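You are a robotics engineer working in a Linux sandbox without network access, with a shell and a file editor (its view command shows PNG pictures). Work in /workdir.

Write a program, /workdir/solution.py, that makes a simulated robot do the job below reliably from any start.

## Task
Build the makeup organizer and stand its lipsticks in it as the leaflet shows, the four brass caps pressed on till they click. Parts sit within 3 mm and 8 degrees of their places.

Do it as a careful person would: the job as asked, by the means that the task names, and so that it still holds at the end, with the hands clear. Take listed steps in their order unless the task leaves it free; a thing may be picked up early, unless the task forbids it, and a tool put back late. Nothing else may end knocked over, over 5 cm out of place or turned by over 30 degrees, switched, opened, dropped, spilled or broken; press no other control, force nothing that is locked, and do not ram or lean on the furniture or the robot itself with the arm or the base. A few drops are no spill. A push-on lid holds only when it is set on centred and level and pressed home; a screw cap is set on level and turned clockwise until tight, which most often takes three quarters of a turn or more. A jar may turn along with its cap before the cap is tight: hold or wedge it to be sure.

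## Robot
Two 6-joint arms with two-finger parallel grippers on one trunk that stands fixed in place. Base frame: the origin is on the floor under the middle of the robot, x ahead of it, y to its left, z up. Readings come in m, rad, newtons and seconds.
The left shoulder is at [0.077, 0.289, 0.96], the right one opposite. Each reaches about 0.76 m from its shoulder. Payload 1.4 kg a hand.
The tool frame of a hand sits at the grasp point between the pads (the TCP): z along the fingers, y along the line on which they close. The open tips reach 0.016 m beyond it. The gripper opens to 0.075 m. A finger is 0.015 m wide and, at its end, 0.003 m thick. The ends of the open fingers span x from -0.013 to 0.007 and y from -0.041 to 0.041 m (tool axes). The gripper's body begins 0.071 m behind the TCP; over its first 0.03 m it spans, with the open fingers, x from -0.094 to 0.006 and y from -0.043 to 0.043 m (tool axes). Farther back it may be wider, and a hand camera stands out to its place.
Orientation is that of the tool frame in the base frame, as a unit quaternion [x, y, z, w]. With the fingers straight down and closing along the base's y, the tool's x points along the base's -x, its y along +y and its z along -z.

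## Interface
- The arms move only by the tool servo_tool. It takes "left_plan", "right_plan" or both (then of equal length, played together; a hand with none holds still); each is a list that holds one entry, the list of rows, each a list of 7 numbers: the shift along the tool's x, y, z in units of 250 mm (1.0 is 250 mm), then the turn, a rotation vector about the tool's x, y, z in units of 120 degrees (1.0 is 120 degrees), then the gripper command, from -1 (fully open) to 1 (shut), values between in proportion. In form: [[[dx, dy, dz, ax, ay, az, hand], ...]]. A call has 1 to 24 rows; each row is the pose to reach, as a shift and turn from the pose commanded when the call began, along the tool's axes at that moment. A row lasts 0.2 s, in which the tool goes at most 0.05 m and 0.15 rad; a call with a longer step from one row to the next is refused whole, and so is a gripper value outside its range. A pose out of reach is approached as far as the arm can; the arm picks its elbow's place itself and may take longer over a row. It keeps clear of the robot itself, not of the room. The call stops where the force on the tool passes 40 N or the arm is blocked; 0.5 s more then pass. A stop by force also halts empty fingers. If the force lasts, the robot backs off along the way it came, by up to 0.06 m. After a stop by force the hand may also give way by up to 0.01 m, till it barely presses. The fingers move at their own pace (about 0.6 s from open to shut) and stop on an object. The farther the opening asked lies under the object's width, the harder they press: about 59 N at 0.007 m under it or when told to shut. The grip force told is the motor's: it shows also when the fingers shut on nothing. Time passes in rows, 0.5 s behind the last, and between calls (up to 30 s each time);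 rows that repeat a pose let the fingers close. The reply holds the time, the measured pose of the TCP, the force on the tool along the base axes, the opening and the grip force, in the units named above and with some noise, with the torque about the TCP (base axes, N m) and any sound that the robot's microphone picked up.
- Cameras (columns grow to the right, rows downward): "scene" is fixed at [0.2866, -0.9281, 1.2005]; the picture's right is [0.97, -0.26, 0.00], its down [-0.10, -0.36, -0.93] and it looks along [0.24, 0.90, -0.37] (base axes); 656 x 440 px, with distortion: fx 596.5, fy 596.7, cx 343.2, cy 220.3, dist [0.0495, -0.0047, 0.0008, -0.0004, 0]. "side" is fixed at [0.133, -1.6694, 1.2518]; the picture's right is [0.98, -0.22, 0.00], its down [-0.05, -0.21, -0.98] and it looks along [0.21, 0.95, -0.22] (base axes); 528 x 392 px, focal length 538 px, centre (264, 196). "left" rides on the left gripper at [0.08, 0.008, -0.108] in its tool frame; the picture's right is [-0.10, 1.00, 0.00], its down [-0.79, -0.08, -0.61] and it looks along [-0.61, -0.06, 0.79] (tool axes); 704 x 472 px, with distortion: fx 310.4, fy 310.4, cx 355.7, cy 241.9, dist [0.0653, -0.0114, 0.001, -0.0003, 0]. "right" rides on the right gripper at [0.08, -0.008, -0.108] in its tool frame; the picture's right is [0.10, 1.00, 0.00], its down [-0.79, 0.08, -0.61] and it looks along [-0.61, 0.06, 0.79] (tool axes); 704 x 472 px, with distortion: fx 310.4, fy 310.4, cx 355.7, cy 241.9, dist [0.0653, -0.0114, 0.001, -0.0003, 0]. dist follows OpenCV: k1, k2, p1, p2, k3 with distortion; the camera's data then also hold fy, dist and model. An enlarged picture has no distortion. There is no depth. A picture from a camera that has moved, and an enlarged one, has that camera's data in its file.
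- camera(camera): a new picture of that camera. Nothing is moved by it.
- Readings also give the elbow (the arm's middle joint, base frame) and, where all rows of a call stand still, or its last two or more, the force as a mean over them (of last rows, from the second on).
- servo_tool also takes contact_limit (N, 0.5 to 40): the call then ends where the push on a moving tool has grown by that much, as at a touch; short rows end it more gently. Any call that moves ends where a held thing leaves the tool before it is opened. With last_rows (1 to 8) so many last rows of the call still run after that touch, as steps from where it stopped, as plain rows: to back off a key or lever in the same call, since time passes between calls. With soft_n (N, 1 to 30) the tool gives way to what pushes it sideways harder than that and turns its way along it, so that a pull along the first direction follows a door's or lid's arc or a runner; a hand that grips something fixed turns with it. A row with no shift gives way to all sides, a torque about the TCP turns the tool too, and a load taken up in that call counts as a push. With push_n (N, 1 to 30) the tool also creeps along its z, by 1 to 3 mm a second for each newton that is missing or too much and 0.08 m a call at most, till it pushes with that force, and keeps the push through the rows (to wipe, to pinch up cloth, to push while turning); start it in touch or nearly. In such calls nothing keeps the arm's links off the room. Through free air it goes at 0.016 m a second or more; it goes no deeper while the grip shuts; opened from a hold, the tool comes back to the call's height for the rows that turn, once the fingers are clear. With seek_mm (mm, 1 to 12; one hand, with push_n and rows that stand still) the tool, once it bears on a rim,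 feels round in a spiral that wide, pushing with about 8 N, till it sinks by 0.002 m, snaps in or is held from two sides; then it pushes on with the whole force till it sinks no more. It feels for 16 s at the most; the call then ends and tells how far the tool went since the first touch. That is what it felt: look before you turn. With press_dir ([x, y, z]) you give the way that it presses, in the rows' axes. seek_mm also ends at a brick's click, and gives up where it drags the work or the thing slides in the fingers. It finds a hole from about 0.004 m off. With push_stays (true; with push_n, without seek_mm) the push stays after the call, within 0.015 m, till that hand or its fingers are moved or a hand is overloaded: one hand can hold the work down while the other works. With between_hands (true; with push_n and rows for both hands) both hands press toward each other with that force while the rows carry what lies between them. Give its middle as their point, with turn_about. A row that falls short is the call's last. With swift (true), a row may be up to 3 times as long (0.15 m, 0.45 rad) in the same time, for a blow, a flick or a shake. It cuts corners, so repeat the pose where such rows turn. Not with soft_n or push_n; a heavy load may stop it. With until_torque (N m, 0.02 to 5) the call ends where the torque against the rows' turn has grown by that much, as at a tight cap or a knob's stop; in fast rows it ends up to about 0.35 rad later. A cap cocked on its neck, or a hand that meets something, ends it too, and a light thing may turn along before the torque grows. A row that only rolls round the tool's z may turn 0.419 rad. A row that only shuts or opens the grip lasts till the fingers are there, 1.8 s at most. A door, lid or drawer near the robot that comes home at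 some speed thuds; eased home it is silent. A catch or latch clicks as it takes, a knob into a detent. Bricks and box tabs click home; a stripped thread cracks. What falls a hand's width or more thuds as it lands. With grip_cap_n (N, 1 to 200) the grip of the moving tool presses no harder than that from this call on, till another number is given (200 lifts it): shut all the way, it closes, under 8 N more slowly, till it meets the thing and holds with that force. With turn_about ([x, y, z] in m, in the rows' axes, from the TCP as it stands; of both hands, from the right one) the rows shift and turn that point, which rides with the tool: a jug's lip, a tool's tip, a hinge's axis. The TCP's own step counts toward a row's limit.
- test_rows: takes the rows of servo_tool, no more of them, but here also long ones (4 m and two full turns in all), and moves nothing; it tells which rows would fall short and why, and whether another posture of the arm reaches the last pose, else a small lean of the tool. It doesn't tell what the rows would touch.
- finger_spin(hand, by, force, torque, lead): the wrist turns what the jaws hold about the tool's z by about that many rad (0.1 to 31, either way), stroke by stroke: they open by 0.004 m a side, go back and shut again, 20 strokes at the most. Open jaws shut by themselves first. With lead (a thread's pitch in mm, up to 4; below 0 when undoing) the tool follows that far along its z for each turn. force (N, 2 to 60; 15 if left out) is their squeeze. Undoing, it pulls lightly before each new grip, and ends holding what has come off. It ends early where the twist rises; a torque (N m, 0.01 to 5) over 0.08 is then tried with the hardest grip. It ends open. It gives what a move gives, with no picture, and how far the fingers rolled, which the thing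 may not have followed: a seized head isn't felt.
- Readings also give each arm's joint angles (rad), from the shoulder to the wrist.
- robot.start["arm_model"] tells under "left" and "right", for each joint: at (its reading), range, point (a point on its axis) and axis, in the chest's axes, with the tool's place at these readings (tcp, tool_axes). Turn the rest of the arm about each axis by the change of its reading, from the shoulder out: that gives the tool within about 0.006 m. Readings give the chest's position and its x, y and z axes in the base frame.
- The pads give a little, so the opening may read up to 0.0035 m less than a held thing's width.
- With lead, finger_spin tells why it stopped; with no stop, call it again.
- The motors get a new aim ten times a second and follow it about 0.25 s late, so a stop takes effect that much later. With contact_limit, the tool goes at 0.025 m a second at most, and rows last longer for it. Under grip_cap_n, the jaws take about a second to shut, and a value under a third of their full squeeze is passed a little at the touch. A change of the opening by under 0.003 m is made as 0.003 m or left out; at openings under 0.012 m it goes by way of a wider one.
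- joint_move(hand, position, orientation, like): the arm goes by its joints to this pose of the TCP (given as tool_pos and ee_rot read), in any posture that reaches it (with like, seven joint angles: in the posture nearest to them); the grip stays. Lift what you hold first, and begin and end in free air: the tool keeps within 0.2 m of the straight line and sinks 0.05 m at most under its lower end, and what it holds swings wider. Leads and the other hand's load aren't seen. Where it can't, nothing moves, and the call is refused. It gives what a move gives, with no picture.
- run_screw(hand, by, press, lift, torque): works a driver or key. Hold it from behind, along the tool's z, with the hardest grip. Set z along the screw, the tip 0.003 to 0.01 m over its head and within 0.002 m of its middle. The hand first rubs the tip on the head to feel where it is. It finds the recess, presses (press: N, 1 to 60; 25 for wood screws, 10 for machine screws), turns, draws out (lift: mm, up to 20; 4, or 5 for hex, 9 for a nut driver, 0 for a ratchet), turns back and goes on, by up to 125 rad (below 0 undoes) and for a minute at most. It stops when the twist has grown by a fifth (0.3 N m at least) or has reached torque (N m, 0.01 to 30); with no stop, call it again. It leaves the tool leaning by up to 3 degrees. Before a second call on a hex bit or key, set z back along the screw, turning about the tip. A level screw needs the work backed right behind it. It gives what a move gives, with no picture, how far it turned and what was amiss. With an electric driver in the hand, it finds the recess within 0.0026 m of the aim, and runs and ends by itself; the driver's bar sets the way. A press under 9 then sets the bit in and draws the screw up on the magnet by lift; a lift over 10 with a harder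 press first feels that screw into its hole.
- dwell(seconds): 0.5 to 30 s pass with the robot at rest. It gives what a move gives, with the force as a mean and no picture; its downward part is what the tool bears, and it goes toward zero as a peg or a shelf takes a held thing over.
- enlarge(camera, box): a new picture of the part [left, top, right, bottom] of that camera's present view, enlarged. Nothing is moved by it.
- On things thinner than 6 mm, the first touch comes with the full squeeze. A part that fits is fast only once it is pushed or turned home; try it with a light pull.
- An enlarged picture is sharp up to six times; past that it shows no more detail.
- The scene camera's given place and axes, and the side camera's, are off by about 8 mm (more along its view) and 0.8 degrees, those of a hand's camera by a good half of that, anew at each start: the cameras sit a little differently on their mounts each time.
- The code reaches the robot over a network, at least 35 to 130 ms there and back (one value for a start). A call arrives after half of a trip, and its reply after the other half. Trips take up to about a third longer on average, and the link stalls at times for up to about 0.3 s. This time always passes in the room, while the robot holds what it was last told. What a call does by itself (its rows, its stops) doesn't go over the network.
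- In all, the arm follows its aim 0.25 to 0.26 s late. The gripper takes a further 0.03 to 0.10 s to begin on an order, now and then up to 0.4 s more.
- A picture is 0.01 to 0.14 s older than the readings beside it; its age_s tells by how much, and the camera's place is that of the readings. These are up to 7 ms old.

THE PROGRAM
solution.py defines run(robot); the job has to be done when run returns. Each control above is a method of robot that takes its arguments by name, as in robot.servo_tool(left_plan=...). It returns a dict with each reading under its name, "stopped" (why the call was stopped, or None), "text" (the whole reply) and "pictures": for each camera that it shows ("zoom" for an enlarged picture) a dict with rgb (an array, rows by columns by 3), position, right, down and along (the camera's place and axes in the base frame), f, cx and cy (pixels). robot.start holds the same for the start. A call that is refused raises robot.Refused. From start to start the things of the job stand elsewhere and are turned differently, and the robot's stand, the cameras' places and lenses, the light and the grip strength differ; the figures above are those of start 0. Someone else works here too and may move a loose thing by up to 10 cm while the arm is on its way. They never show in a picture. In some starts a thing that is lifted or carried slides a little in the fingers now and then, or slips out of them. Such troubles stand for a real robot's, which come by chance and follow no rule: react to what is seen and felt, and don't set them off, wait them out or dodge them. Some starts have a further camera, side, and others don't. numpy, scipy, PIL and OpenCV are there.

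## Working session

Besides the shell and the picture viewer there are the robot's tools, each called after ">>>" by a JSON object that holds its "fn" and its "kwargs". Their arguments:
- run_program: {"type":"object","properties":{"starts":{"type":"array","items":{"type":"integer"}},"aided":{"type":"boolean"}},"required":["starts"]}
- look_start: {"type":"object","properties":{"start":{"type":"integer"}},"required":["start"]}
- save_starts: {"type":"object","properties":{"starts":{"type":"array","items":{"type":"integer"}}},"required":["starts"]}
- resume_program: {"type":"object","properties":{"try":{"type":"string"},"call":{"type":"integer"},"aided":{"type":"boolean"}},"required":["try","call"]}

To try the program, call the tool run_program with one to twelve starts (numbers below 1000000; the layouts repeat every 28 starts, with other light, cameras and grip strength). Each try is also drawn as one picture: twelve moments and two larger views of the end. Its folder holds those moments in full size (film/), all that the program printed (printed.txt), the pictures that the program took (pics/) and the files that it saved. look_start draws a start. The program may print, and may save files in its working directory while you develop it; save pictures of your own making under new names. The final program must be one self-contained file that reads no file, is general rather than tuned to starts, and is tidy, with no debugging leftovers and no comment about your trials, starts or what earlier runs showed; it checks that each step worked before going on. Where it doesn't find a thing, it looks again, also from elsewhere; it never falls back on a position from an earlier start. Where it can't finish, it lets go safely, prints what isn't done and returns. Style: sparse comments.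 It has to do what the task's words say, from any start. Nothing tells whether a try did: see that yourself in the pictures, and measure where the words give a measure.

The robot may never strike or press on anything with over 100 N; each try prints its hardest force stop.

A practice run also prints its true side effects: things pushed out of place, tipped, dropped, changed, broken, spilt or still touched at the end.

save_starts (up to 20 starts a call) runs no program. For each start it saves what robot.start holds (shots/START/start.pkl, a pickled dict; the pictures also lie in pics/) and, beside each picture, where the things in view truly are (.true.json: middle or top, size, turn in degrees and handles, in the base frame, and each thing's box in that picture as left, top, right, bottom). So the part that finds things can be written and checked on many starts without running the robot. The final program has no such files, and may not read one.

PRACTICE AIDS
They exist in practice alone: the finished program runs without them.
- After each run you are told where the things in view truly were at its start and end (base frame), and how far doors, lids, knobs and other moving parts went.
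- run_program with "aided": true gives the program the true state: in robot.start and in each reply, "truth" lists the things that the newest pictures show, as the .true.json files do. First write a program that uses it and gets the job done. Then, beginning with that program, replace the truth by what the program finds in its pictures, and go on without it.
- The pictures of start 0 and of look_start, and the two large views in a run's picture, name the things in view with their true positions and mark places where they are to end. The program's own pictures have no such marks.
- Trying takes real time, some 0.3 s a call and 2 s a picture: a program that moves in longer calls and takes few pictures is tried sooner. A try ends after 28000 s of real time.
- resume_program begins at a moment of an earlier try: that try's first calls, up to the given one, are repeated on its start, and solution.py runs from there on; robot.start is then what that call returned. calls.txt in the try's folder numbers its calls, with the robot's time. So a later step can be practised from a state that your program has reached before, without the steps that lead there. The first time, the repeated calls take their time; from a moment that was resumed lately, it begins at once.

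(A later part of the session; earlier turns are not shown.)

```bash
cd /workdir; cat dev/src/g_work.py
```

```text
# ---------------------------------------------------------------- the work

SURVEY = [(.33, .14, .98, -10, 0), (.5, .14, .98, -15, 18), (.5, .46, .98, 15, 18), (.33, .46, .98, 10, 0)]
SECOND_LOOKS = [(.58, .3, .99, 0, 35), (.52, .02, 1., -35, 33), (.5, .56, .98, 35, 25), (.42, .3, .94, 0, 5),
                (.38, .02, .96, -45, 10), (.6, .16, 1.02, -5, 42), (.3, .6, .97, 45, 5), (.27, .3, .95, 0, 0)]
HOMES = [(.06 + .29 * np.cos(a * DEG), .3 + .29 * np.sin(a * DEG), 1.01, a, 12) for a in (40, 60, 80, 100)]
STIRRED = {WALL: (0, 0, 0, 0, 1, 0), SHORT: (0, 0, 0, 0, 0, 2), **dict.fromkeys(LIPSTICKS, (1, 1, 0, .3, .3, 0))}
IN_HAND = np.array([1, .15, 1, .5, 2, .5])


def station(arm, x, y, z, yaw, tilt):
    return tool_pose([x, y * arm.side, z], yaw * arm.side, tilt)


class Builder(Planner):
    def __init__(self, robot):
        super().__init__(robot)
        self.done, self.clicked, self.sited, self.drags = set(), set(), False, Counter()
        self.move, self.tries, self.sought = None, Counter(), set()
        self.homes = [self.choose_home(arm) for arm in self.arms]

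    def choose_home(self, arm):
        """The resting pose in which the arm hides least of the table from the scene camera."""
        X = np.stack(np.meshgrid(np.linspace(.38, .6, 8), np.linspace(-.25, .3, 16), TABLE + .08), -1).reshape(-1, 3)
        homes, eye = [station(arm, *home) for home in HOMES], self.fixed[0].pose()[:3, 3]
        return min(homes, key=lambda T: hidden(eye, X, [(None, *s, .01) for s in hand(T, OPEN)], arm.balls(arm.solve(T)[0])).sum())

    def go(self, arm, T):
        q, room = arm.solve(T)
        if room < -.035:
            raise Trouble(f'out of the {arm.name} arm\'s reach')
        if arm.lost:
            arm.take_command()
        arm.glide(self.route(arm, q), .7 if arm.held else 1)

    def retire(self, *arms):
        for arm in arms:
            home = self.homes[self.arms.index(arm)]
            if not arm.held and np.linalg.norm(arm.tool.pose()[:3, 3] - home[:3, 3]) > .05:
                self.go(arm, home)

    def other(self, arm):
        return self.arms[arm is self.arms[0]]

    def missing(self):
        return [b for b in self.bodies if b.parent is None and (not b.known or b.credit < 2) and b is not self.leaflet]

    def search(self, stations, enough=True):
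        """Looks over the table from one place after another, till each thing has been seen twice."""
        for arm in self.arms:
            for place in stations:
                if enough and not self.missing():
                    return
                self.retire(self.other(arm))
                arm.opening = OPEN * (arm.aligned < 2)
                try:
                    self.go(arm, station(arm, *place))
                except Trouble as trouble:
                    log('   ', trouble)
                    continue
                self.scan(arm.camera)

    def survey(self):
        self.search(SURVEY, False)
        self.retire(*self.arms)
        self.scan(self.fixed[0])
        for camera in self.fixed[1:]:
            self.look(camera)
        self.find_leaflet()
        for k in range(0, len(SECOND_LOOKS), 2):
            log('missing', [(b.name, b.known) for b in self.missing()])
            self.search(SECOND_LOOKS[k:k + 2])
            for body in self.missing():
                if k and body.shape is CAP:
                    body.known = False
        self.rack_home = self.racks[1].pose()

    def confirm(self, arm, body, points=None):
        for _ in range(2):
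            if body in self.look(arm.camera, points)[1]:
                return
            points = None
        raise Trouble(f'the {body.name} is not where it was')

    def follow(self, arm, body, points=None):
        """Checks that the part is still held, and sees how it lies in the fingers."""
        if not self.move.holding():
            raise Trouble(f'the {body.name} has slipped out')
        if body not in self.look(arm.camera, points)[1] and points is not None:
            self.look(arm.camera)

    def approach(self, arm, body, T, opening, rise):
        """Brings the open fingers to the pose T on the body."""
        self.retire(self.other(arm))
        arm.opening, planned = opening, body.pose() @ T
        self.go(arm, lifted(body.pose() @ T, rise))
        for _ in range(2):
            self.confirm(arm, body)
            change = twist(inv(planned) @ body.pose() @ T)
            if np.linalg.norm(change[:3]) > .012 or np.linalg.norm(change[3:]) > 7 * DEG and len(body.shape.boxes):
                raise Trouble(f'the {body.name} has moved')
            arm.line(lifted(body.pose() @ T, rise - .025))
        arm.settle(lifted(body.pose() @ T, rise - .025), PAD, 2.5 * MM)
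        arm.line(body.pose() @ T, pace=.2)
        return arm.settle(body.pose() @ T, PAD, 1.5 * MM)

    def pinch(self, move):
        arm, body, grips, rack, self.move = move.arm, move.body, move.grips, self.racks[1], move
        miss = self.approach(arm, body, move.T, move.opening, grips.rise[move.row])
        self.seen, reply = [], arm.grip(0, grips.squeeze)
        log('took', body.name, 'miss %.1f gap %.1f' % (miss / MM, arm.gap / MM), reply[arm.name + '_grasp_force'])
        if body.parent is rack:
            held, skewed = body.pose() @ move.T @ inv(move.G), abs(heading(move.T @ inv(move.G))) / DEG
            rack.shift(inv(rack.pose()) @ level(held) @ inv(level(body.pose())) @ rack.pose())
            body.shift(inv(body.pose()) @ held)
            rack.blur(ON_TABLE * (1 + skewed / 6))
            body.blur([skewed / 8, 0, 0, 0, 0, 0])
        if not move.holding():
            arm.grip(move.opening)
            raise Trouble(f'the fingers missed the {body.name}')

    def take(self, move):
        arm, body, G = move.arm, move.body, move.G_put
        self.pinch(move)
        self.done.discard(body)
        body.shift(move.G @ inv(G))
        if body.parent in self.racks:
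            move.origin = Seat(body.parent, level(body.local), 9.3, (8, 8, .5, 8, 8, 3), clear=24)
        else:
            move.origin = self.seats[body] if body.parent else Seat(None, body.local.copy(), clear=24)
        body.attach(arm.tool)
        body.blur([.7, 3, .7, 3, 1.5, 3], G)
        fixed = [1, 3, 5] if len(body.shape.boxes) else [1, 3]
        H = adjoint(inv(G)) @ body.relative(arm.tool)[1]
        self.belief.observe(H[fixed], -twist(body.local @ G)[fixed], np.array([.5 * MM, DEG, DEG])[:len(fixed)])
        arm.held, arm.weight, body.play = body, move.grips.weight, (5 * IN_HAND, G)
        log('   in hand', twist(body.local @ G) / np.repeat([MM, DEG], 3))
        up = body.pose()[:3, 2] * max(.03, move.origin.mouth + .012) if move.origin.parent else EZ * .03
        arm.line(pose(up) @ arm.tool.pose(), pace=.2, strict=False)
        body.blur(IN_HAND, G)
        self.follow(arm, body)
        log('   in hand', twist(body.local @ G) / np.repeat([MM, DEG], 3))

    def offset(self, body, seat):
        """Shift and turn of the body from its seat, in the seat's axes."""
        T = inv(seat.pose()) @ body.pose()
        return twist(inv(seat.axes) @ (T if len(body.shape.boxes) else T @ spin(-heading(T))) @ seat.axes)

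    def second_view(self, body, points):
        """Refines the body's pose with the fixed camera that sees it best."""
        def shown(camera):
            others, balls = self.blockers()
            inside = (abs(camera.plain.project(apply(inv(camera.pose()), points)) / camera.plain.c - 1) < .9).all(1)
            return (inside > hidden(camera.pose()[:3, 3], points, [o for o in others if o[0] is not body], balls)).mean()

        camera, saved = max(self.fixed, key=lambda c: shown(c) + .2 * (c is self.fixed[0])), self.belief.save()
        if shown(camera) > .2:
            if body not in self.look(camera, points)[1]:
                self.belief.restore(saved)

    def watch(self, arm, body, seat, close):
        body.blur(body.play[0] / 15, body.play[1])
        low = body.shape.hull * [1, 1, .5]
        points = np.vstack([apply(body.pose(), low), apply(seat.poses()[-1], low * 1.2)])
        self.follow(arm, body, points if close else None)
        if not close and seat.parent and not set(self.seen) & {seat.parent, seat.parent.parent}:
            self.confirm(arm, seat.parent)
        log('   watch', self.offset(body, seat) / np.repeat([MM, DEG], 3), 'sd', body.spread(seat.parent))
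        if close and seat.parent:
            self.second_view(body, points)
            log('   scene', self.offset(body, seat) / np.repeat([MM, DEG], 3), 'sd', body.spread(seat.parent))

    def insert(self, arm, body, seat):
        """Lines the held part up in front of its seat by sight, and feels it in."""
        for attempt in range(4):
            fitting = Fitting(arm, body, seat, attempt)
            for _ in range(2):
                arm.line(fitting.tool(fitting.aim), pace=.2, strict=False)
                if seat.parent:
                    self.watch(arm, body, seat, True)
                if np.linalg.norm((fitting.state() - fitting.aim)[:2]) < 2.5 * MM:
                    break
            arm.settle(fitting.tool(fitting.aim), fitting.foot, .8 * MM, 3)
            if fitting.run():
                return
            self.base.blur(ON_TABLE * 1.5)
        raise Trouble(f'the {body.name} did not go in')

    def press(self, arm, cap, seat):
        """Pushes the held cap down its rod, harder and harder, till it clicks."""
        for force in (4, 7, 10, 13, 16, 20, 24):
            if 'snap' in self.sounds or 'click' in self.sounds:
                return self.clicked.add(cap)
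            try:
                arm.play([arm.solve(seat.pose() @ inv(cap.local))[0]] * (6 if arm.lost else 3), -EZ * force, cap.local[:3, 3], free=False)
            except Stopped as stop:
                log('   ', stop)
            log('   press', force, self.offset(cap, seat) / np.repeat([MM, DEG], 3), self.sounds)
        raise Trouble('the cap did not click')

    def let_go(self, move):
        """Opens the fingers as far as there is room, and leaves the part to come to rest in its seat."""
        arm, body, seat, grips = move.arm, move.body, move.seat, move.grips
        arm.relax()
        gaps = np.minimum(grips.release[move.row] + np.arange(4) * 3 * MM, OPEN)
        tools = lifted(arm.tool.pose(), np.repeat([0, .01, .02], len(gaps)))
        room = distances(hand(tools, np.tile(gaps, 3)), self.obstacles(None, [body])[:-1], ROOM).reshape(-1, len(gaps)).min(0)
        arm.held, arm.weight = None, 0.
        body.attach(seat.parent)
        arm.grip(gaps[np.minimum(room, (gaps - grips.width[move.row]) / 2).argmax()])
        miss = twist(inv(seat.poses()[-1]) @ body.pose())
        body.blur([1, 1, 1 + abs(miss[2]) / MM, 2, 2, 2])
        self.belief.observe(body.relative(seat.parent)[1], -miss, seat.play * np.repeat([MM, DEG], 3))
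        body.play = (np.array([3, 3, 3, 4, 4, 4]), I4) if seat.parent else LOOSE
        self.base.blur(ON_TABLE * .7)
        for other in self.done:
            other.blur(STIRRED.get(other.shape, 0))
        arm.rise(grips.rise[move.row])

    def carry_out(self, move):
        """Makes the move, or the first of those that clear its way."""
        if move.in_way:
            self.reserved += move.ground()
            return self.set_aside(move.in_way)
        self.take(move)
        self.put_down(move)

    def put_down(self, move):
        arm, body, seat = move.arm, move.body, move.seat
        self.go(arm, seat.poses()[0] @ inv(body.local))
        self.watch(arm, body, seat, False)
        self.sounds = ''
        self.tries[body] += 1
        self.insert(arm, body, seat)
        if body.shape is CAP and seat.parent:
            self.press(arm, body, seat)
        self.let_go(move)
        if body not in self.clicked and body not in self.look(arm.camera)[1]:
            self.look_for(body)
        log('placed', body.name, self.offset(body, seat) / np.repeat([MM, DEG], 3))
        for part in self.done | {body}:
            self.check(part)

    def set_aside(self, things):
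        moves = []
        for body in things:
            try:
                moves.append(self.plan(body, True))
            except Trouble:
                continue
            if not moves[-1].in_way:
                break
        if not moves or len(self.reserved) > 90:
            raise Trouble(f'no room for the {things[0].name}')
        self.carry_out(moves[-1])

    def push_in(self, drawer):
        """Pushes a drawer home by its knob, with the fingers shut."""
        seat = self.seats[drawer]
        out = self.offset(drawer, seat)[2] / MM
        way = Seat(self.base, seat.T @ mm(0, 0, -1.2), way=[(0, -out - 10, 40), (0, -out - 10, 0), (0, 1, 0)])
        options = [(arm, *self.assess(arm, drawer, way, KNOB_PUSH)) for arm in self.arms]
        arm, cost, in_way = min(options, key=lambda option: option[1].min())
        if not np.isfinite(cost.min()):
            raise Trouble('no way to push the drawer in')
        row = cost.argmin()
        G = KNOB_PUSH.T[row, 0]
        log('push', arm.name, 'tilt %.0f' % (np.arccos(-G[2, 2]) / DEG), 'cost %.1f' % cost.min(), in_way[row, 0])
        if in_way[row, 0]:
            self.reserved += [apply(T @ G, PALM.hull) for T in way.poses()]
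            return self.set_aside(in_way[row, 0])
        self.move = Move(arm, drawer, row, G, G, 0)
        self.approach(arm, drawer, mm(0, -10, 0) @ G, 0, .04)
        arm.line(way.pose() @ mm(0, 2, 0) @ G, pace=.12, push=way.pose()[:3, 1] * min(1.5 + sum(drawer in f for f in self.failed), 4), point=PAD, free=False)
        log('   pushed', twist(inv(way.pose()) @ arm.tool.pose() @ inv(G)) / np.repeat([MM, DEG], 3))
        left = np.clip(-(inv(way.pose()) @ arm.tool.pose() @ inv(G))[1, 3], 0, out * MM)
        drawer.put(self.base, way.T @ pose(-EY * left), [.5, 1.5, .1, .1, .1, .4])
        drawer.play = (.5, 8, .1, .1, .1, .4), I4
        self.base.blur(ON_TABLE * 2)
        arm.line(way.pose() @ pose(-EY * (left + .015)) @ G, way.pose() @ pose([0, -left - .02, .045]) @ G, pace=.25, strict=False)
        self.look(arm.camera)
        self.second_view(drawer, apply(drawer.pose(), DRAWER.hull))
        log('   drawer', self.offset(drawer, seat) / np.repeat([MM, DEG], 3), drawer.spread(self.base))
        if self.offset(drawer, seat)[2] > 1.8 * MM:
            raise Trouble('the drawer is not shut')
        drawer.put(self.base, way.T, .3)
        self.check(drawer)

    def make_site(self):
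        """One move toward having the base where the arms can work on it; False if none is needed."""
        move, path = self.plan_site(2 + 3 * self.drags[self.base]) or (None, self.base.pose()[None])
        if not move and len(self.family(self.base)) == 1:
            return False
        in_way = self.shut_in(path[-1]) + list(move.in_way if move else ())
        if in_way:
            self.reserved += [apply(path, BASE.hull).reshape(-1, 3), apply(path[-1], WORKSPACE)] + (move.ground() if move else [])
            self.set_aside(in_way)
        elif move:
            self.drag(self.base, move, path, 4.5)
        self.sited = not in_way and not move
        return not self.sited

    def shift_rack(self, wanted):
        """One move toward having the mirror's rack where the wanted thing can be taken; False if none helps."""
        rack = self.racks[1]
        near = np.linalg.norm(wanted.pose()[:2, 3] - rack.pose()[:2, 3]) < .25
        if self.mirror.parent is not rack or not near or self.ease(wanted) < 6.5 + self.drags[rack]:
            return False
        move, path = self.plan_rack(wanted) or (None, None)
        if move and move.in_way:
            self.reserved += [apply(path @ inv(rack.pose()) @ self.mirror.pose(), MIRROR.hull * [1, 25, 1]).reshape(-1, 3)] + move.ground()
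            self.set_aside(move.in_way)
        elif move:
            self.drag(rack, move, path, 1)
        return bool(move)

    def drag(self, thing, move, path, force):
        """Slides the base or a rack along the path, by itself or by a part that stands in it."""
        arm = move.arm
        self.pinch(move)
        tool, way = inv(thing.pose()) @ arm.tool.pose(), unit(path[-1, :3, 3] - path[-2, :3, 3])
        thing.attach(arm.tool)
        try:
            arm.line(*path[1:] @ tool, pace=.15, strict=False, push=(way - EZ / 3) * force, point=PAD, free=False)
            log('dragged', thing.name, twist(inv(path[-1]) @ thing.pose()) / np.repeat([MM, DEG], 3))
            arm.relax()
        finally:
            T = level(thing.pose())
            thing.put(None, lifted(T, path[0, 2, 3] - T[2, 3]), [6, 6, 3, .5, .5, 4])
            for part in self.family(thing)[1:]:
                part.blur(*part.play or [IN_SLOT])
            arm.grip(move.opening)
            arm.rise(move.grips.rise[move.row])
        self.reserved = []
        self.drags[thing] += 1
        self.confirm(arm, thing)
        self.look(self.fixed[0])
        log('now at', thing.pose()[:3, 3], heading(thing.pose()) / DEG)

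    def check(self, body):
        """Counts a part as done while it is seen in its seat."""
        seat = self.seats[body]
        d, leeway = self.offset(body, seat), .25 * self.tries[body] + .5 * (body in self.done)
        if body.known and body.parent is seat.parent and np.linalg.norm(d[:2]) < (2.3 + leeway) * MM and abs(d[2]) < 2.2 * MM \
                and abs(d[3:]).max() < (6 + leeway) * DEG and (body.shape is not CAP or body in self.clicked):
            self.reserved = self.reserved if body in self.done else []
            self.done.add(body)
            body.play = (np.multiply(STIRRED[body.shape], 3), I4) if body.shape in STIRRED else None
        elif body.shape in STIRRED and not (body.shape is WALL and self.deck in self.done):
            self.done.discard(body)

    def advance(self, todo):
        """One move toward the seats of the parts of a step."""
        if not self.sited and self.deck.parent is None and self.make_site():
            return
        for body in todo:
            if body.shape is DRAWER and body.parent is self.base:
                return self.push_in(body)
        pairs = [(todo[0], todo[0])]
        if len(todo) > 1:
            take = {b: np.array([self.assess(arm, b)[0].min(1) for arm in self.arms]) for b in todo}
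            put = {b: np.array([self.assess(arm, b, self.seats[b])[0].min(1) for arm in self.arms]) for b in todo}
            loose = [b for b in todo if b not in self.family(self.base)]
            pairs = [(a, b) for a in todo for b in todo if a is b or a.shape is b.shape and a in loose and b in loose]
            pairs.sort(key=lambda p: min((take[p[0]] + put[p[1]]).min(), take[p[0]].min() + put[p[1]].min() + 5) - 3 * (p[0] is self.lipsticks[1]))
        if self.shift_rack(pairs[0][0]):
            return
        for body, owner in pairs[:4]:
            self.seats[body], self.seats[owner] = self.seats[owner], self.seats[body]
            try:
                move = self.plan(body)
            except Trouble:
                self.seats[body], self.seats[owner] = self.seats[owner], self.seats[body]
                continue
            return self.carry_out(move)
        raise Trouble(f'no way to move the {todo[0].name}')

    def look_for(self, body):
        """Looks at the body's last place from several sides, and then all over the table."""
        for arm, T in itertools.islice(self.viewpoints(body), 3):
            self.retire(self.other(arm))
            arm.opening = OPEN
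            self.go(arm, T)
            view, seen = self.look(arm.camera)
            if body in seen or (not body.known or self.gone(view, body)) and body.parent is None and self.find(view, body):
                return
        if body.known and body.parent and not self.gone(view, body):
            return
        self.lose(body)
        self.search(SURVEY + SECOND_LOOKS)

    def lose(self, body):
        body.attach(None)
        body.play = LOOSE
        self.done.discard(body)
        for b in self.family(body):
            b.known = False

    def unload(self, move):
        """Gets rid of a part that didn't arrive: into its seat after all, back where it was, or down on the spot."""
        arm, body, way = move.arm, move.body, move.seat.poses()
        move.returns += 1
        if np.linalg.norm(body.pose()[:3, 3] - way[-1, :3, 3]) < np.linalg.norm(way[0, :3, 3] - way[-1, :3, 3]):
            arm.line(*way[[len(way) - 3, 0]] @ inv(body.local), pace=.15, strict=False, free=False)
        for camera in (arm.camera, self.fixed[0]):
            self.scan(camera)
        if move.returns > 4:
            move.seat = Seat(None, lifted(level(body.pose()), TABLE - body.pose()[2, 3]))
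            Fitting(arm, body, move.seat, 0).advance(2, MM, -3 * MM)
            return self.let_go(move)
        if move.returns > 1 + (body.shape in PLATES) or not self.base.known:
            move.seat = move.origin
        self.put_down(move)

    def recover(self):
        """Frees the hand after a move that went wrong, and finds out where the part is."""
        move, self.reserved = self.move, []
        arm, body = move.arm, move.body
        self.failed.append((arm, body, move.row))
        if arm.lost:
            arm.take_command()
        if arm.held and move.holding():
            self.unload(move)
        elif arm.held:
            arm.held, arm.weight = None, 0.
            self.lose(body)
            self.look_for(body)
        elif body not in self.seen:
            self.look_for(body)
        if body in self.seats:
            self.check(body)

    def todo(self):
        return next(filter(None, ([b for b in step if b not in self.done] for step in self.steps)), [])

    def next_move(self):
        lost = {b for b in self.bodies if not b.known and b.parent is None}
        if self.move:
            self.recover()
        elif lost - self.sought or any(not b.known for b in self.todo() + [self.base]):
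            self.sought = lost
            self.search(SURVEY + SECOND_LOOKS)
            if any(not b.known for b in self.todo() + [self.base]):
                raise Trouble('a part is not to be found')
        else:
            self.sought &= lost
            self.advance(self.todo())
        self.move = None
```

```bash
cd /workdir; sed -n 232,312p dev/src/f_plan.py; cat dev/src/d_arm.py
```

```text
        return least

    def parks(self, body):
        """Poses at which the body could be set down, and their costs."""
        grips = GRIPS[body.shape]
        yaws = np.arange(0, 360, 30) * DEG if grips.T.shape[1] < 3 else [0]
        x, y, yaw = np.reshape(np.meshgrid(np.arange(.3, .69, .025), np.arange(-.65, .7, .025), yaws), (3, -1))
        T = pose(np.c_[x, y, np.full(len(x), TABLE)]) @ spin(yaw)
        patches = self.reserved + [apply(self.base.pose(), WORKSPACE)]
        patches += [apply(b.pose(), b.shape.hull * [1.3, 20, 1]) for b in [self.mirror] if b.parent is self.racks[1]]
        lanes = []
        for b in self.bodies:
            if b.known and b is not body and b in self.seats and b.parent is None:
                p = b.pose()[:3, 3]
                out = (p - self.arms[int(p[1] < 0)].shoulder) * [1, 1, 0]
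                lanes.append(np.array([p, p - unit(out) * np.clip(np.linalg.norm(out) - .42, 0, .2)]))
        hard, soft = self.elbow_room(self.free_ground(body, patches, lanes), body.shape, T)
        cost = np.where(hard > .012, 2.5 * (soft < .012) + (1 - np.minimum(soft / .07, 1)) ** 2 * 1.5, np.inf)
        cost += np.linalg.norm(T[:, :3, 3] - body.pose()[:3, 3], axis=1) + RANDOM.uniform(0, .1, len(T))
        order = np.argsort(cost)[:np.isfinite(cost).sum()]
        order = order[np.sort(np.unique(np.c_[x // .05, y // .05, yaw][order], axis=0, return_index=True)[1])][:900]
        return T[order], cost[order]

    def plan(self, body, aside=False):
        """The next move of the body toward its seat, by way of the table if need be; or one that sets it aside."""
        grips, seat = GRIPS[body.shape], self.seats[body]
        take = [self.assess(arm, body) for arm in self.arms]
        put = [self.assess(arm, body, seat) for arm in self.arms]
        first, last = (np.array([cost.min(1) for cost, _ in table]) for table in (take, put))
        best = np.inf if aside else (first + last).min()
        if best > 4.5 and body.shape not in PLATES:
            places, price = self.parks(body)
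            lowest = np.min([apply(T, shape.hull)[..., 2].min(-1) for shape, T in hand(grips.T[:, 0], grips.opening)], 0)
            C = np.array([self.effort(arm, places[:, None, None] @ grips.T)[1].min(2) for arm in self.arms]).swapaxes(0, 1)
            C, exact, onward = C + np.where(lowest > -.3 * MM, grips.cost / 2, np.inf), {}, np.minimum(last, 4) if aside else last
            for _ in range(12 * bool(len(places))):
                ahead, left = onward, np.full(len(places), np.inf)
                for _ in range(3):
                    left = np.minimum(left, (C + ahead).min((1, 2)) + price + 2)
                    ahead = (C + left[:, None, None]).min(0)
                totals = (C + first).min((1, 2)) + left
                k = totals.argmin()
                if totals[k] >= best or k in exact:
                    break
                park = Seat(None, places[k], clear=14)
                exact[k] = park, [self.assess(arm, body, park) for arm in self.arms]
                refined = np.array([cost.min(1) for cost, _ in exact[k][1]])
                alike = (abs(places - places[k]).max((1, 2)) < .03) & [m not in exact for m in range(len(places))]
                C[alike], C[k] = np.maximum(C[alike], np.minimum(refined, C[alike] + 1)), refined
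            for k in exact:
                if (C[k] + first).min() + left[k] < best:
                    (seat, put), best, last = exact[k], (C[k] + first).min() + left[k], C[k]
        if not np.isfinite(best):
            raise Trouble(f'no way to move the {body.name}')
        a, row = np.unravel_index((first + last).argmin(), first.shape)
        i, j = take[a][0][row].argmin(), put[a][0][row].argmin()
        move = Move(self.arms[a], body, row, *(x[row, i] for x in self.holds(body)[:3]), seat, take[a][1][row, i] + put[a][1][row, j])
        move.G_put = grips.T[row, j]
        log('plan', body.name, self.arms[a].name, 'row', row, 'tilt %.0f' % (np.arccos(-grips.T[row, 0, 2, 2]) / DEG), 'skew %.0f %.0f' % tuple(twist(move.T @ inv(move.G))[[5, 3]] / DEG), 'cost %.1f %.1f %.1f' % (first[a, row], last[a, row], best), 'seat' if seat.parent else 'park %s %.0f' % (seat.T[:2, 3], heading(seat.T) / DEG), [b.name for b in move.in_way])
        return move

    def in_base(self, body):
        seat = self.seats[body]
        return seat.T if seat.parent is self.base else self.seats[self.deck].T @ seat.T

    def list_jobs(self):
        """For each seat, the tool's ways to it in the base's frame, and for each arm what it costs to get the part so."""
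        built = [(None, BASE, I4)]
        for step in self.steps:
            jobs = [(b, GRIPS[b.shape], self.in_base(b) @ self.seats[b].way[[0, -1]]) for b in step]
            jobs += [(b, KNOB_PUSH, self.in_base(b) @ pose([[0, -.07, 0], [0, 0, 0]])) for b in step if b.shape is DRAWER]
            for body, grips, way in jobs:
                T = way[:, None, None] @ grips.T[:, ::1 + grips.T.shape[1] // 12]
                gaps = np.broadcast_to(grips.release[:, None], T.shape[:3]).ravel()
                free = distances(hand(T.reshape(-1, 4, 4), gaps), built, 3 * MM).min(0).reshape(T.shape[:3]).min(0) > 1.5 * MM
                costs = np.zeros((2, len(free)))
                if body.known and grips is not KNOB_PUSH:
                    holds = [(b.pose(), *self.holds(b)) for b in step if b.shape is body.shape and b.known]
                    costs = [np.min([(self.effort(arm, P @ G)[1] + cost).min(1) for P, G, _, _, cost in holds], 0) for arm in self.arms]
                    costs = np.minimum(costs, np.inf if body.parent is self.racks[0] else 4 if body.parent else 2.5)
                for arm, cost in zip(self.arms, costs + grips.cost / 2):
# ---------------------------------------------------------------- the arms

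LOW = np.array([-2.583, -1.536, .035, -1.536, .035, -2.059])
HIGH = np.array([3.019, 2.059, 3.054, 1.536, 3.107, 2.059])
ZERO = np.array([0, 0, 90, 90, 90, 0]) * DEG
UPPER_ARM, FOREARM, FOREARM_BEND = .264, np.hypot(.245, .06), np.arctan2(.06, .245)
STIFFNESS = np.array([80, 80, 80, 10, 10, 10])
FRICTION = np.array([6, 13.8, 8.8, 5.4, 7, 6]) * MM
BACKLASH = np.array([2.1, .6, 0, 0, .7, .6]) * MM
FINGERS_DOWN = np.diag([-1., 1, -1, 1])
OPEN = .075
LOOSE = (8, 8, 0, 0, 0, 8), I4


def tool_pose(p, yaw, tilt):
    """Fingers down, then tilted toward the direction yaw (degrees)."""
    return pose(p) @ spin(np.multiply(yaw, DEG)) @ turn(np.multiply.outer(tilt, -EY * DEG)) @ FINGERS_DOWN


def between(A, B, shares):
    d = twist(inv(A) @ B)
    return A @ pose(np.outer(shares, d[:3])) @ turn(np.outer(shares, d[3:]))


def hand(T, gap):
    return [(FINGERS[k], T @ pose(np.multiply.outer(gap * k / 2, EY))) for k in (1, -1)] + [(PALM, T)]


def picture_pose(picture):
    u, _, vt = np.linalg.svd(np.column_stack([picture[k] for k in ('right', 'down', 'along')]))
    return pose(picture['position'], u @ vt)


class Camera(Frame):
    def __init__(self, belief, parent, T, sigma, name, picture):
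        super().__init__(belief, parent, T, sigma)
        self.name, self.plain, self.samples, self.table_colour = name, View(picture, self), [], np.array([95., 115, 140])


class Body(Frame):
    def __init__(self, belief, name, shape, parent=None, T=I4):
        super().__init__(belief, parent, T)
        self.name, self.shape, self.known = name, shape, False
        self.sense, self.credit, self.play = 0, 0, LOOSE


class Arm:
    """Kinematics with the estimated errors, and moves that allow for the joints' friction and softness."""

    def __init__(self, scene, name):
        self.scene, self.name, self.side = scene, name, 1 if name == 'left' else -1
        belief, start, s = scene.belief, scene.robot.start, self.side
        self.axes = np.array([[0, 0, -s], EY, EY, EY, [s, 0, 0], [0, 0, s]], float)
        self.nominal = np.array([mm(60, 300 * s, 960), mm(20, 0, 0), mm(0, 0, 264), mm(245, 0, 60), mm(0, 0, -74), I4,
                                 mm(-44, 0, -166.3) @ FINGERS_DOWN])
        self.shoulder, self.links = self.nominal[0, :3, 3], []
        for T, axis, shift, lean, offset in zip(self.nominal, [*self.axes, EZ], ((12, 8, 5), 3, 4, 4, 3, 3, 4),
                                                (.8, .3, .4, .4, .4, .4, .4), (.8, .8, .8, 2.4, 2.4, 2.4, 0)):
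            self.links.append(Frame(belief, self.links[-1] if self.links else None, T,
                                    np.r_[np.broadcast_to(shift, 3), np.hypot(lean, offset * axis)]))
        self.tool = self.links[-1]
        model = start['arm_model'][name]
        chest = pose(start['chest position'], np.transpose(start['chest axes']))
        mount = inv(chest @ pose(model['tcp'], np.transpose(model['tool_axes']))) @ picture_pose(start['pictures'][name])
        self.mount = pose(mount[:3, 3], Rotation.from_matrix(mount[:3, :3]).as_matrix())
        self.camera = Camera(belief, self.tool, self.mount, [3.5, 3.5, 7, .5, .5, .5], name, start['pictures'][name])
        self.fingers, self.aligned = Body(belief, 'fingers', FINGER_EDGES, self.tool), 0
        self.fingers.blur([.4, .4, .4, 1, 1, 1])
        self.reading, self.slack, self.way, self.bias = None, np.zeros(6), np.zeros(6), np.zeros(6)
        self.command, self.lost, self.squeeze, self.opening = None, True, 200, OPEN
        self.held, self.weight, self.sag = None, 0., np.zeros(6)
        self.read(start)

    def chain(self, q, links=None):
        """Poses after each joint, and of the tool."""
        links = [link.local for link in self.links] if links is None else links
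        joints, poses = turn((q - ZERO)[..., None] * self.axes), [I4]
        for j in range(6):
            poses.append(poses[-1] @ links[j] @ joints[..., j, :, :])
        return poses[1:] + [poses[-1] @ links[6]]

    def ideal_ik(self, T):
        x, z = T[..., :3, 0], T[..., :3, 2]
        wrist = T[..., :3, 3] - .1663 * z - .044 * x - self.shoulder
        bearing = np.arctan2(wrist[..., 1], wrist[..., 0])
        out = unit(wrist * [1, 1, 0])
        across = out[..., [1, 0, 2]] * [-1, 1, 1]
        pitch = np.arctan2((z * out).sum(-1), -z[..., 2])
        u = (wrist * out).sum(-1) - .02 - .074 * np.sin(pitch)
        v = wrist[..., 2] + .074 * np.cos(pitch)
        span = np.hypot(u, v)
        d = span.clip(.05, .511)
        q2 = np.arctan2(u, v) - np.arccos((d * d + UPPER_ARM ** 2 - FOREARM ** 2) / (2 * d * UPPER_ARM))
        q3 = np.arccos((d * d - UPPER_ARM ** 2 - FOREARM ** 2) / (2 * UPPER_ARM * FOREARM)) + FOREARM_BEND
        n = out * np.cos(pitch)[..., None] + EZ * np.sin(pitch)[..., None]
        roll = np.arctan2((np.cross(n, x) * z).sum(-1), -(n * x).sum(-1))
        swing = np.arcsin((z * across).sum(-1).clip(-1, 1))
        q = np.stack([-self.side * bearing, q2, q3, np.pi - pitch - q2 - q3, np.pi / 2 + self.side * swing,
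                      self.side * roll], -1)
        limits = np.minimum(q - LOW, HIGH - q) - [0, .05, .05, .05, .3, .05]
        return q, np.minimum(limits.min(-1), np.minimum(6 * (.505 - span), 3 * (span - .19)))

    def solve(self, T, rounds=4):
        """Joint angles that truly bring the tool to T, and the room left to the limits (negative: out of reach)."""
        q, room = self.ideal_ik(self.nominal[0] @ inv(self.links[0].local) @ T)
        for _ in range(rounds):
            q, room = self.ideal_ik(self.chain(q, self.nominal)[6] @ inv(self.chain(q)[6]) @ T)
        return q, room

    def motion(self, q, point, links=None):
        """How each joint moves a point of the tool and turns the tool: (..., 6 joints, 6)."""
        P = self.chain(q, links)
        axes = np.stack([T[..., :3, :3] @ axis for T, axis in zip(P, self.axes)], -2)
        levers = np.stack([apply(P[6], point) - T[..., :3, 3] for T in P[:6]], -2)
        return np.concatenate([np.cross(axes, levers), axes], -1)

    def read(self, reply):
        """Merges the fine reading of the position with the coarse ones of the angles."""
        q = np.array(reply[self.name + '_joint angles'])[[0, 1, 3, 4, 5, 6]]
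        T, trust = self.chain(q, self.nominal)[6], np.repeat([12, 1], 3)
        turned = Rotation.from_quat(reply[self.name + '_ee_rot']) * Rotation.from_matrix(T[:3, :3].T)
        error = np.r_[reply[self.name + '_tool_pos'] - T[:3, 3], turned.as_rotvec()] * trust
        J = self.motion(q, np.zeros(3), self.nominal) * trust
        self.note(q + np.linalg.solve(J @ J.T + np.eye(6), J @ error))
        self.gap = reply[self.name + '_finger_gap']

    def note(self, reading):
        change = reading - (reading if self.reading is None else self.reading)
        self.slack = np.clip(self.slack + change, -BACKLASH, BACKLASH)
        self.reading, self.q = reading, reading - self.slack
        for link, axis, angle, moved in zip(self.links, self.axes, self.q - ZERO, abs(change)):
            link.joint = turn(axis * angle)
            link.blur(np.r_[0, 0, 0, axis * np.sqrt(.07 ** 2 * moved + .03 ** 2 * min(moved / .01, 1))])
        self.tool.blur(np.repeat([.8, .1], 3) * np.sqrt(np.linalg.norm(change)))

    def balls(self, q):
        """Centres of the balls that enclose the arm."""
        P = self.chain(q)
        p = [T[..., :3, 3] for T in P]
        bend = apply(P[2], np.array([.06, 0, .06]))
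        return np.array([p[1] + (p[2] - p[1]) * s for s in np.linspace(.2, 1, 5)]
                        + [bend + (p[3] - bend) * s for s in np.linspace(0, 1, 5)]
                        + [p[4], apply(P[3], np.array([.055, 0, -.074])), apply(P[6], np.array([-.044, 0, -.125]))])

    def solids(self, q, gap, load=None):
        T = self.chain(q)[6]
        return hand(T, gap) + [(BALL, pose(c)) for c in self.balls(q)[2:]] + ([(load.shape, T @ load.local)] if load else [])

    def give(self, q, force, point):
        """How far the joints yield when the tool exerts a force at one of its points."""
        return self.motion(q, point)[..., :3] @ force / STIFFNESS

    def send(self, commands, **options):
        poses, last = [], self.chain(self.command, self.nominal)[6]
        for T in self.chain(commands, self.nominal)[6]:
            d = twist(inv(last) @ T)
            n = int(max(np.linalg.norm(d[:3]) / .049, np.linalg.norm(d[3:]) / .147)) + 1
            poses.extend(between(last, T, np.arange(1, n + 1) / n))
            last = T
        last, self.command = self.chain(self.command, self.nominal)[6], commands[-1]
        for k in range(0, len(poses), 24):
            rows = twist(inv(last) @ np.array(poses[k:k + 24])) / np.repeat([.25, 120 * DEG], 3)
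            rows = np.c_[rows, np.full(len(rows), 1 - 2 * self.opening / OPEN)]
            reply = self.scene.call('servo_tool', **{self.name + '_plan': [rows.round(7).tolist()]}, **options)
            last = poses[k:k + 24][-1]
            if reply['stopped'] or 'out of reach' in reply['text']:
                self.command, self.lost, self.sag = self.reading, True, np.zeros(6)
                raise Stopped(f'the {self.name} arm was stopped: {reply["stopped"] or "out of reach"}')
        return reply

    def take_command(self):
        """After a stop the commanded pose is unknown; this sets it anew."""
        T = self.chain(self.reading + self.sag, self.nominal)[6]
        try:
            self.scene.call('joint_move', hand=self.name, position=T[:3, 3].tolist(),
                            orientation=Rotation.from_matrix(T[:3, :3]).as_quat().tolist())
            self.lost = False
        except self.scene.robot.Refused:
            pass
        self.command, self.bias = self.ideal_ik(T)[0], np.zeros(6)

    def play(self, path, push=None, point=np.zeros(3), rest=2, free=True):
        """Runs through the joint angles, one set a row. In free air the lag that is left is learnt."""
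        path = np.array(path)
        sag = np.zeros_like(path)
        if self.held:
            sag += self.give(path, EZ * self.weight, apply(self.held.local, self.held.shape.centre))
        if push is not None:
            sag += self.give(path, push, point)
        share = np.minimum(np.arange(1, len(path) + 1) / min(len(path), 6), 1)[:, None]
        sag += (1 - share) * (self.sag - sag[0])
        q, lag, travel, commands = self.q, self.command - self.q - self.sag, np.zeros(6), []
        for target, yielded in zip(path, sag):
            moves = abs(target - q) > .4 * MM
            way = np.where(moves, np.sign(target - q), self.way)
            travel = travel * (way == self.way) + abs(target - q) * moves
            self.way, q = way, np.where(moves, target, q)
            lag = np.where(moves, self.bias + way * FRICTION, lag)
            commands.append(q + lag + yielded)
        before, self.sag = self.q, sag[-1]
        reply = self.send(np.array(commands + commands[-1:] * rest))
        self.slack = np.where(travel > 10 * MM, self.way * BACKLASH, self.slack)
        self.q = self.reading - self.slack
        if free:
            news = (self.command - self.q - self.sag - self.way * FRICTION - self.bias).clip(-3 * MM, 3 * MM)
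            moved = (travel > 10 * MM) | ((self.q - before) * self.way > .7 * MM)
            stuck = ~moved & (travel > 0)
            self.bias = self.bias + np.where(moved, .2 * news, stuck * .5 * self.way * np.minimum(travel, 2 * MM))
        return reply

    def glide(self, via, pace=1., **options):
        """Moves through the given joint angles, slowing toward the end."""
        via = np.array([self.q, *via])
        fine = np.vstack([np.linspace(a, b, 8, endpoint=False) for a, b in zip(via, via[1:])] + [via[-1:]])
        T = self.chain(fine)[6]
        d = twist(inv(T[:-1]) @ T[1:])
        rows = np.r_[0, np.cumsum(np.maximum(np.linalg.norm(d[:, :3], axis=1) / .04, np.linalg.norm(d[:, 3:], axis=1) / .125))]
        share = np.linspace(0, 1, int(rows[-1] / pace * 1.15) + 3)[1:]
        share = np.interp(share, [0, .75, 1], [0, .85, 1])
        return self.play(np.column_stack([np.interp(share * rows[-1], rows, x) for x in fine.T]), **options)

    def line(self, *targets, pace=.4, strict=True, **options):
        """Moves the tool straight through the targets; unless strict, as near to them as the arm can."""
        corners = [self.tool.pose(), *targets]
        q, room = self.solve(np.concatenate([between(a, b, np.arange(1, 7) / 6) for a, b in zip(corners, corners[1:])]))
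        if strict and room.min() < -.035:
            raise Trouble(f'out of the {self.name} arm\'s reach')
        return self.glide(q.clip(LOW + .02, HIGH - .02), pace, **options)

    def rise(self, height):
        self.line(lifted(self.tool.pose(), height), pace=.25, strict=False)

    def settle(self, T, point, tolerance, tries=3):
        """Nudges the tool till a point of it is within the tolerance of where the pose T has it."""
        for k in range(tries + 1):
            now = self.tool.pose()
            miss = np.linalg.norm(np.r_[apply(now, point) - apply(T, point), twist(inv(now) @ T)[3:] * .03])
            if miss < tolerance or k == tries:
                return miss
            self.play([self.solve(T)[0]])

    def relax(self):
        """Takes the push off whatever the tool touches."""
        start, self.way, self.sag = self.command, np.zeros(6), np.zeros(6)
        self.send(start + np.minimum(np.arange(1, 5) / 3, 1)[:, None] * (self.q + self.bias - start))

    def grip(self, opening, squeeze=None):
        self.opening = float(np.clip(opening, 0, OPEN))
        options = {} if squeeze in (None, self.squeeze) else {'grip_cap_n': squeeze}
        self.squeeze = squeeze or self.squeeze
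        return self.send(self.command[None], **options)
```

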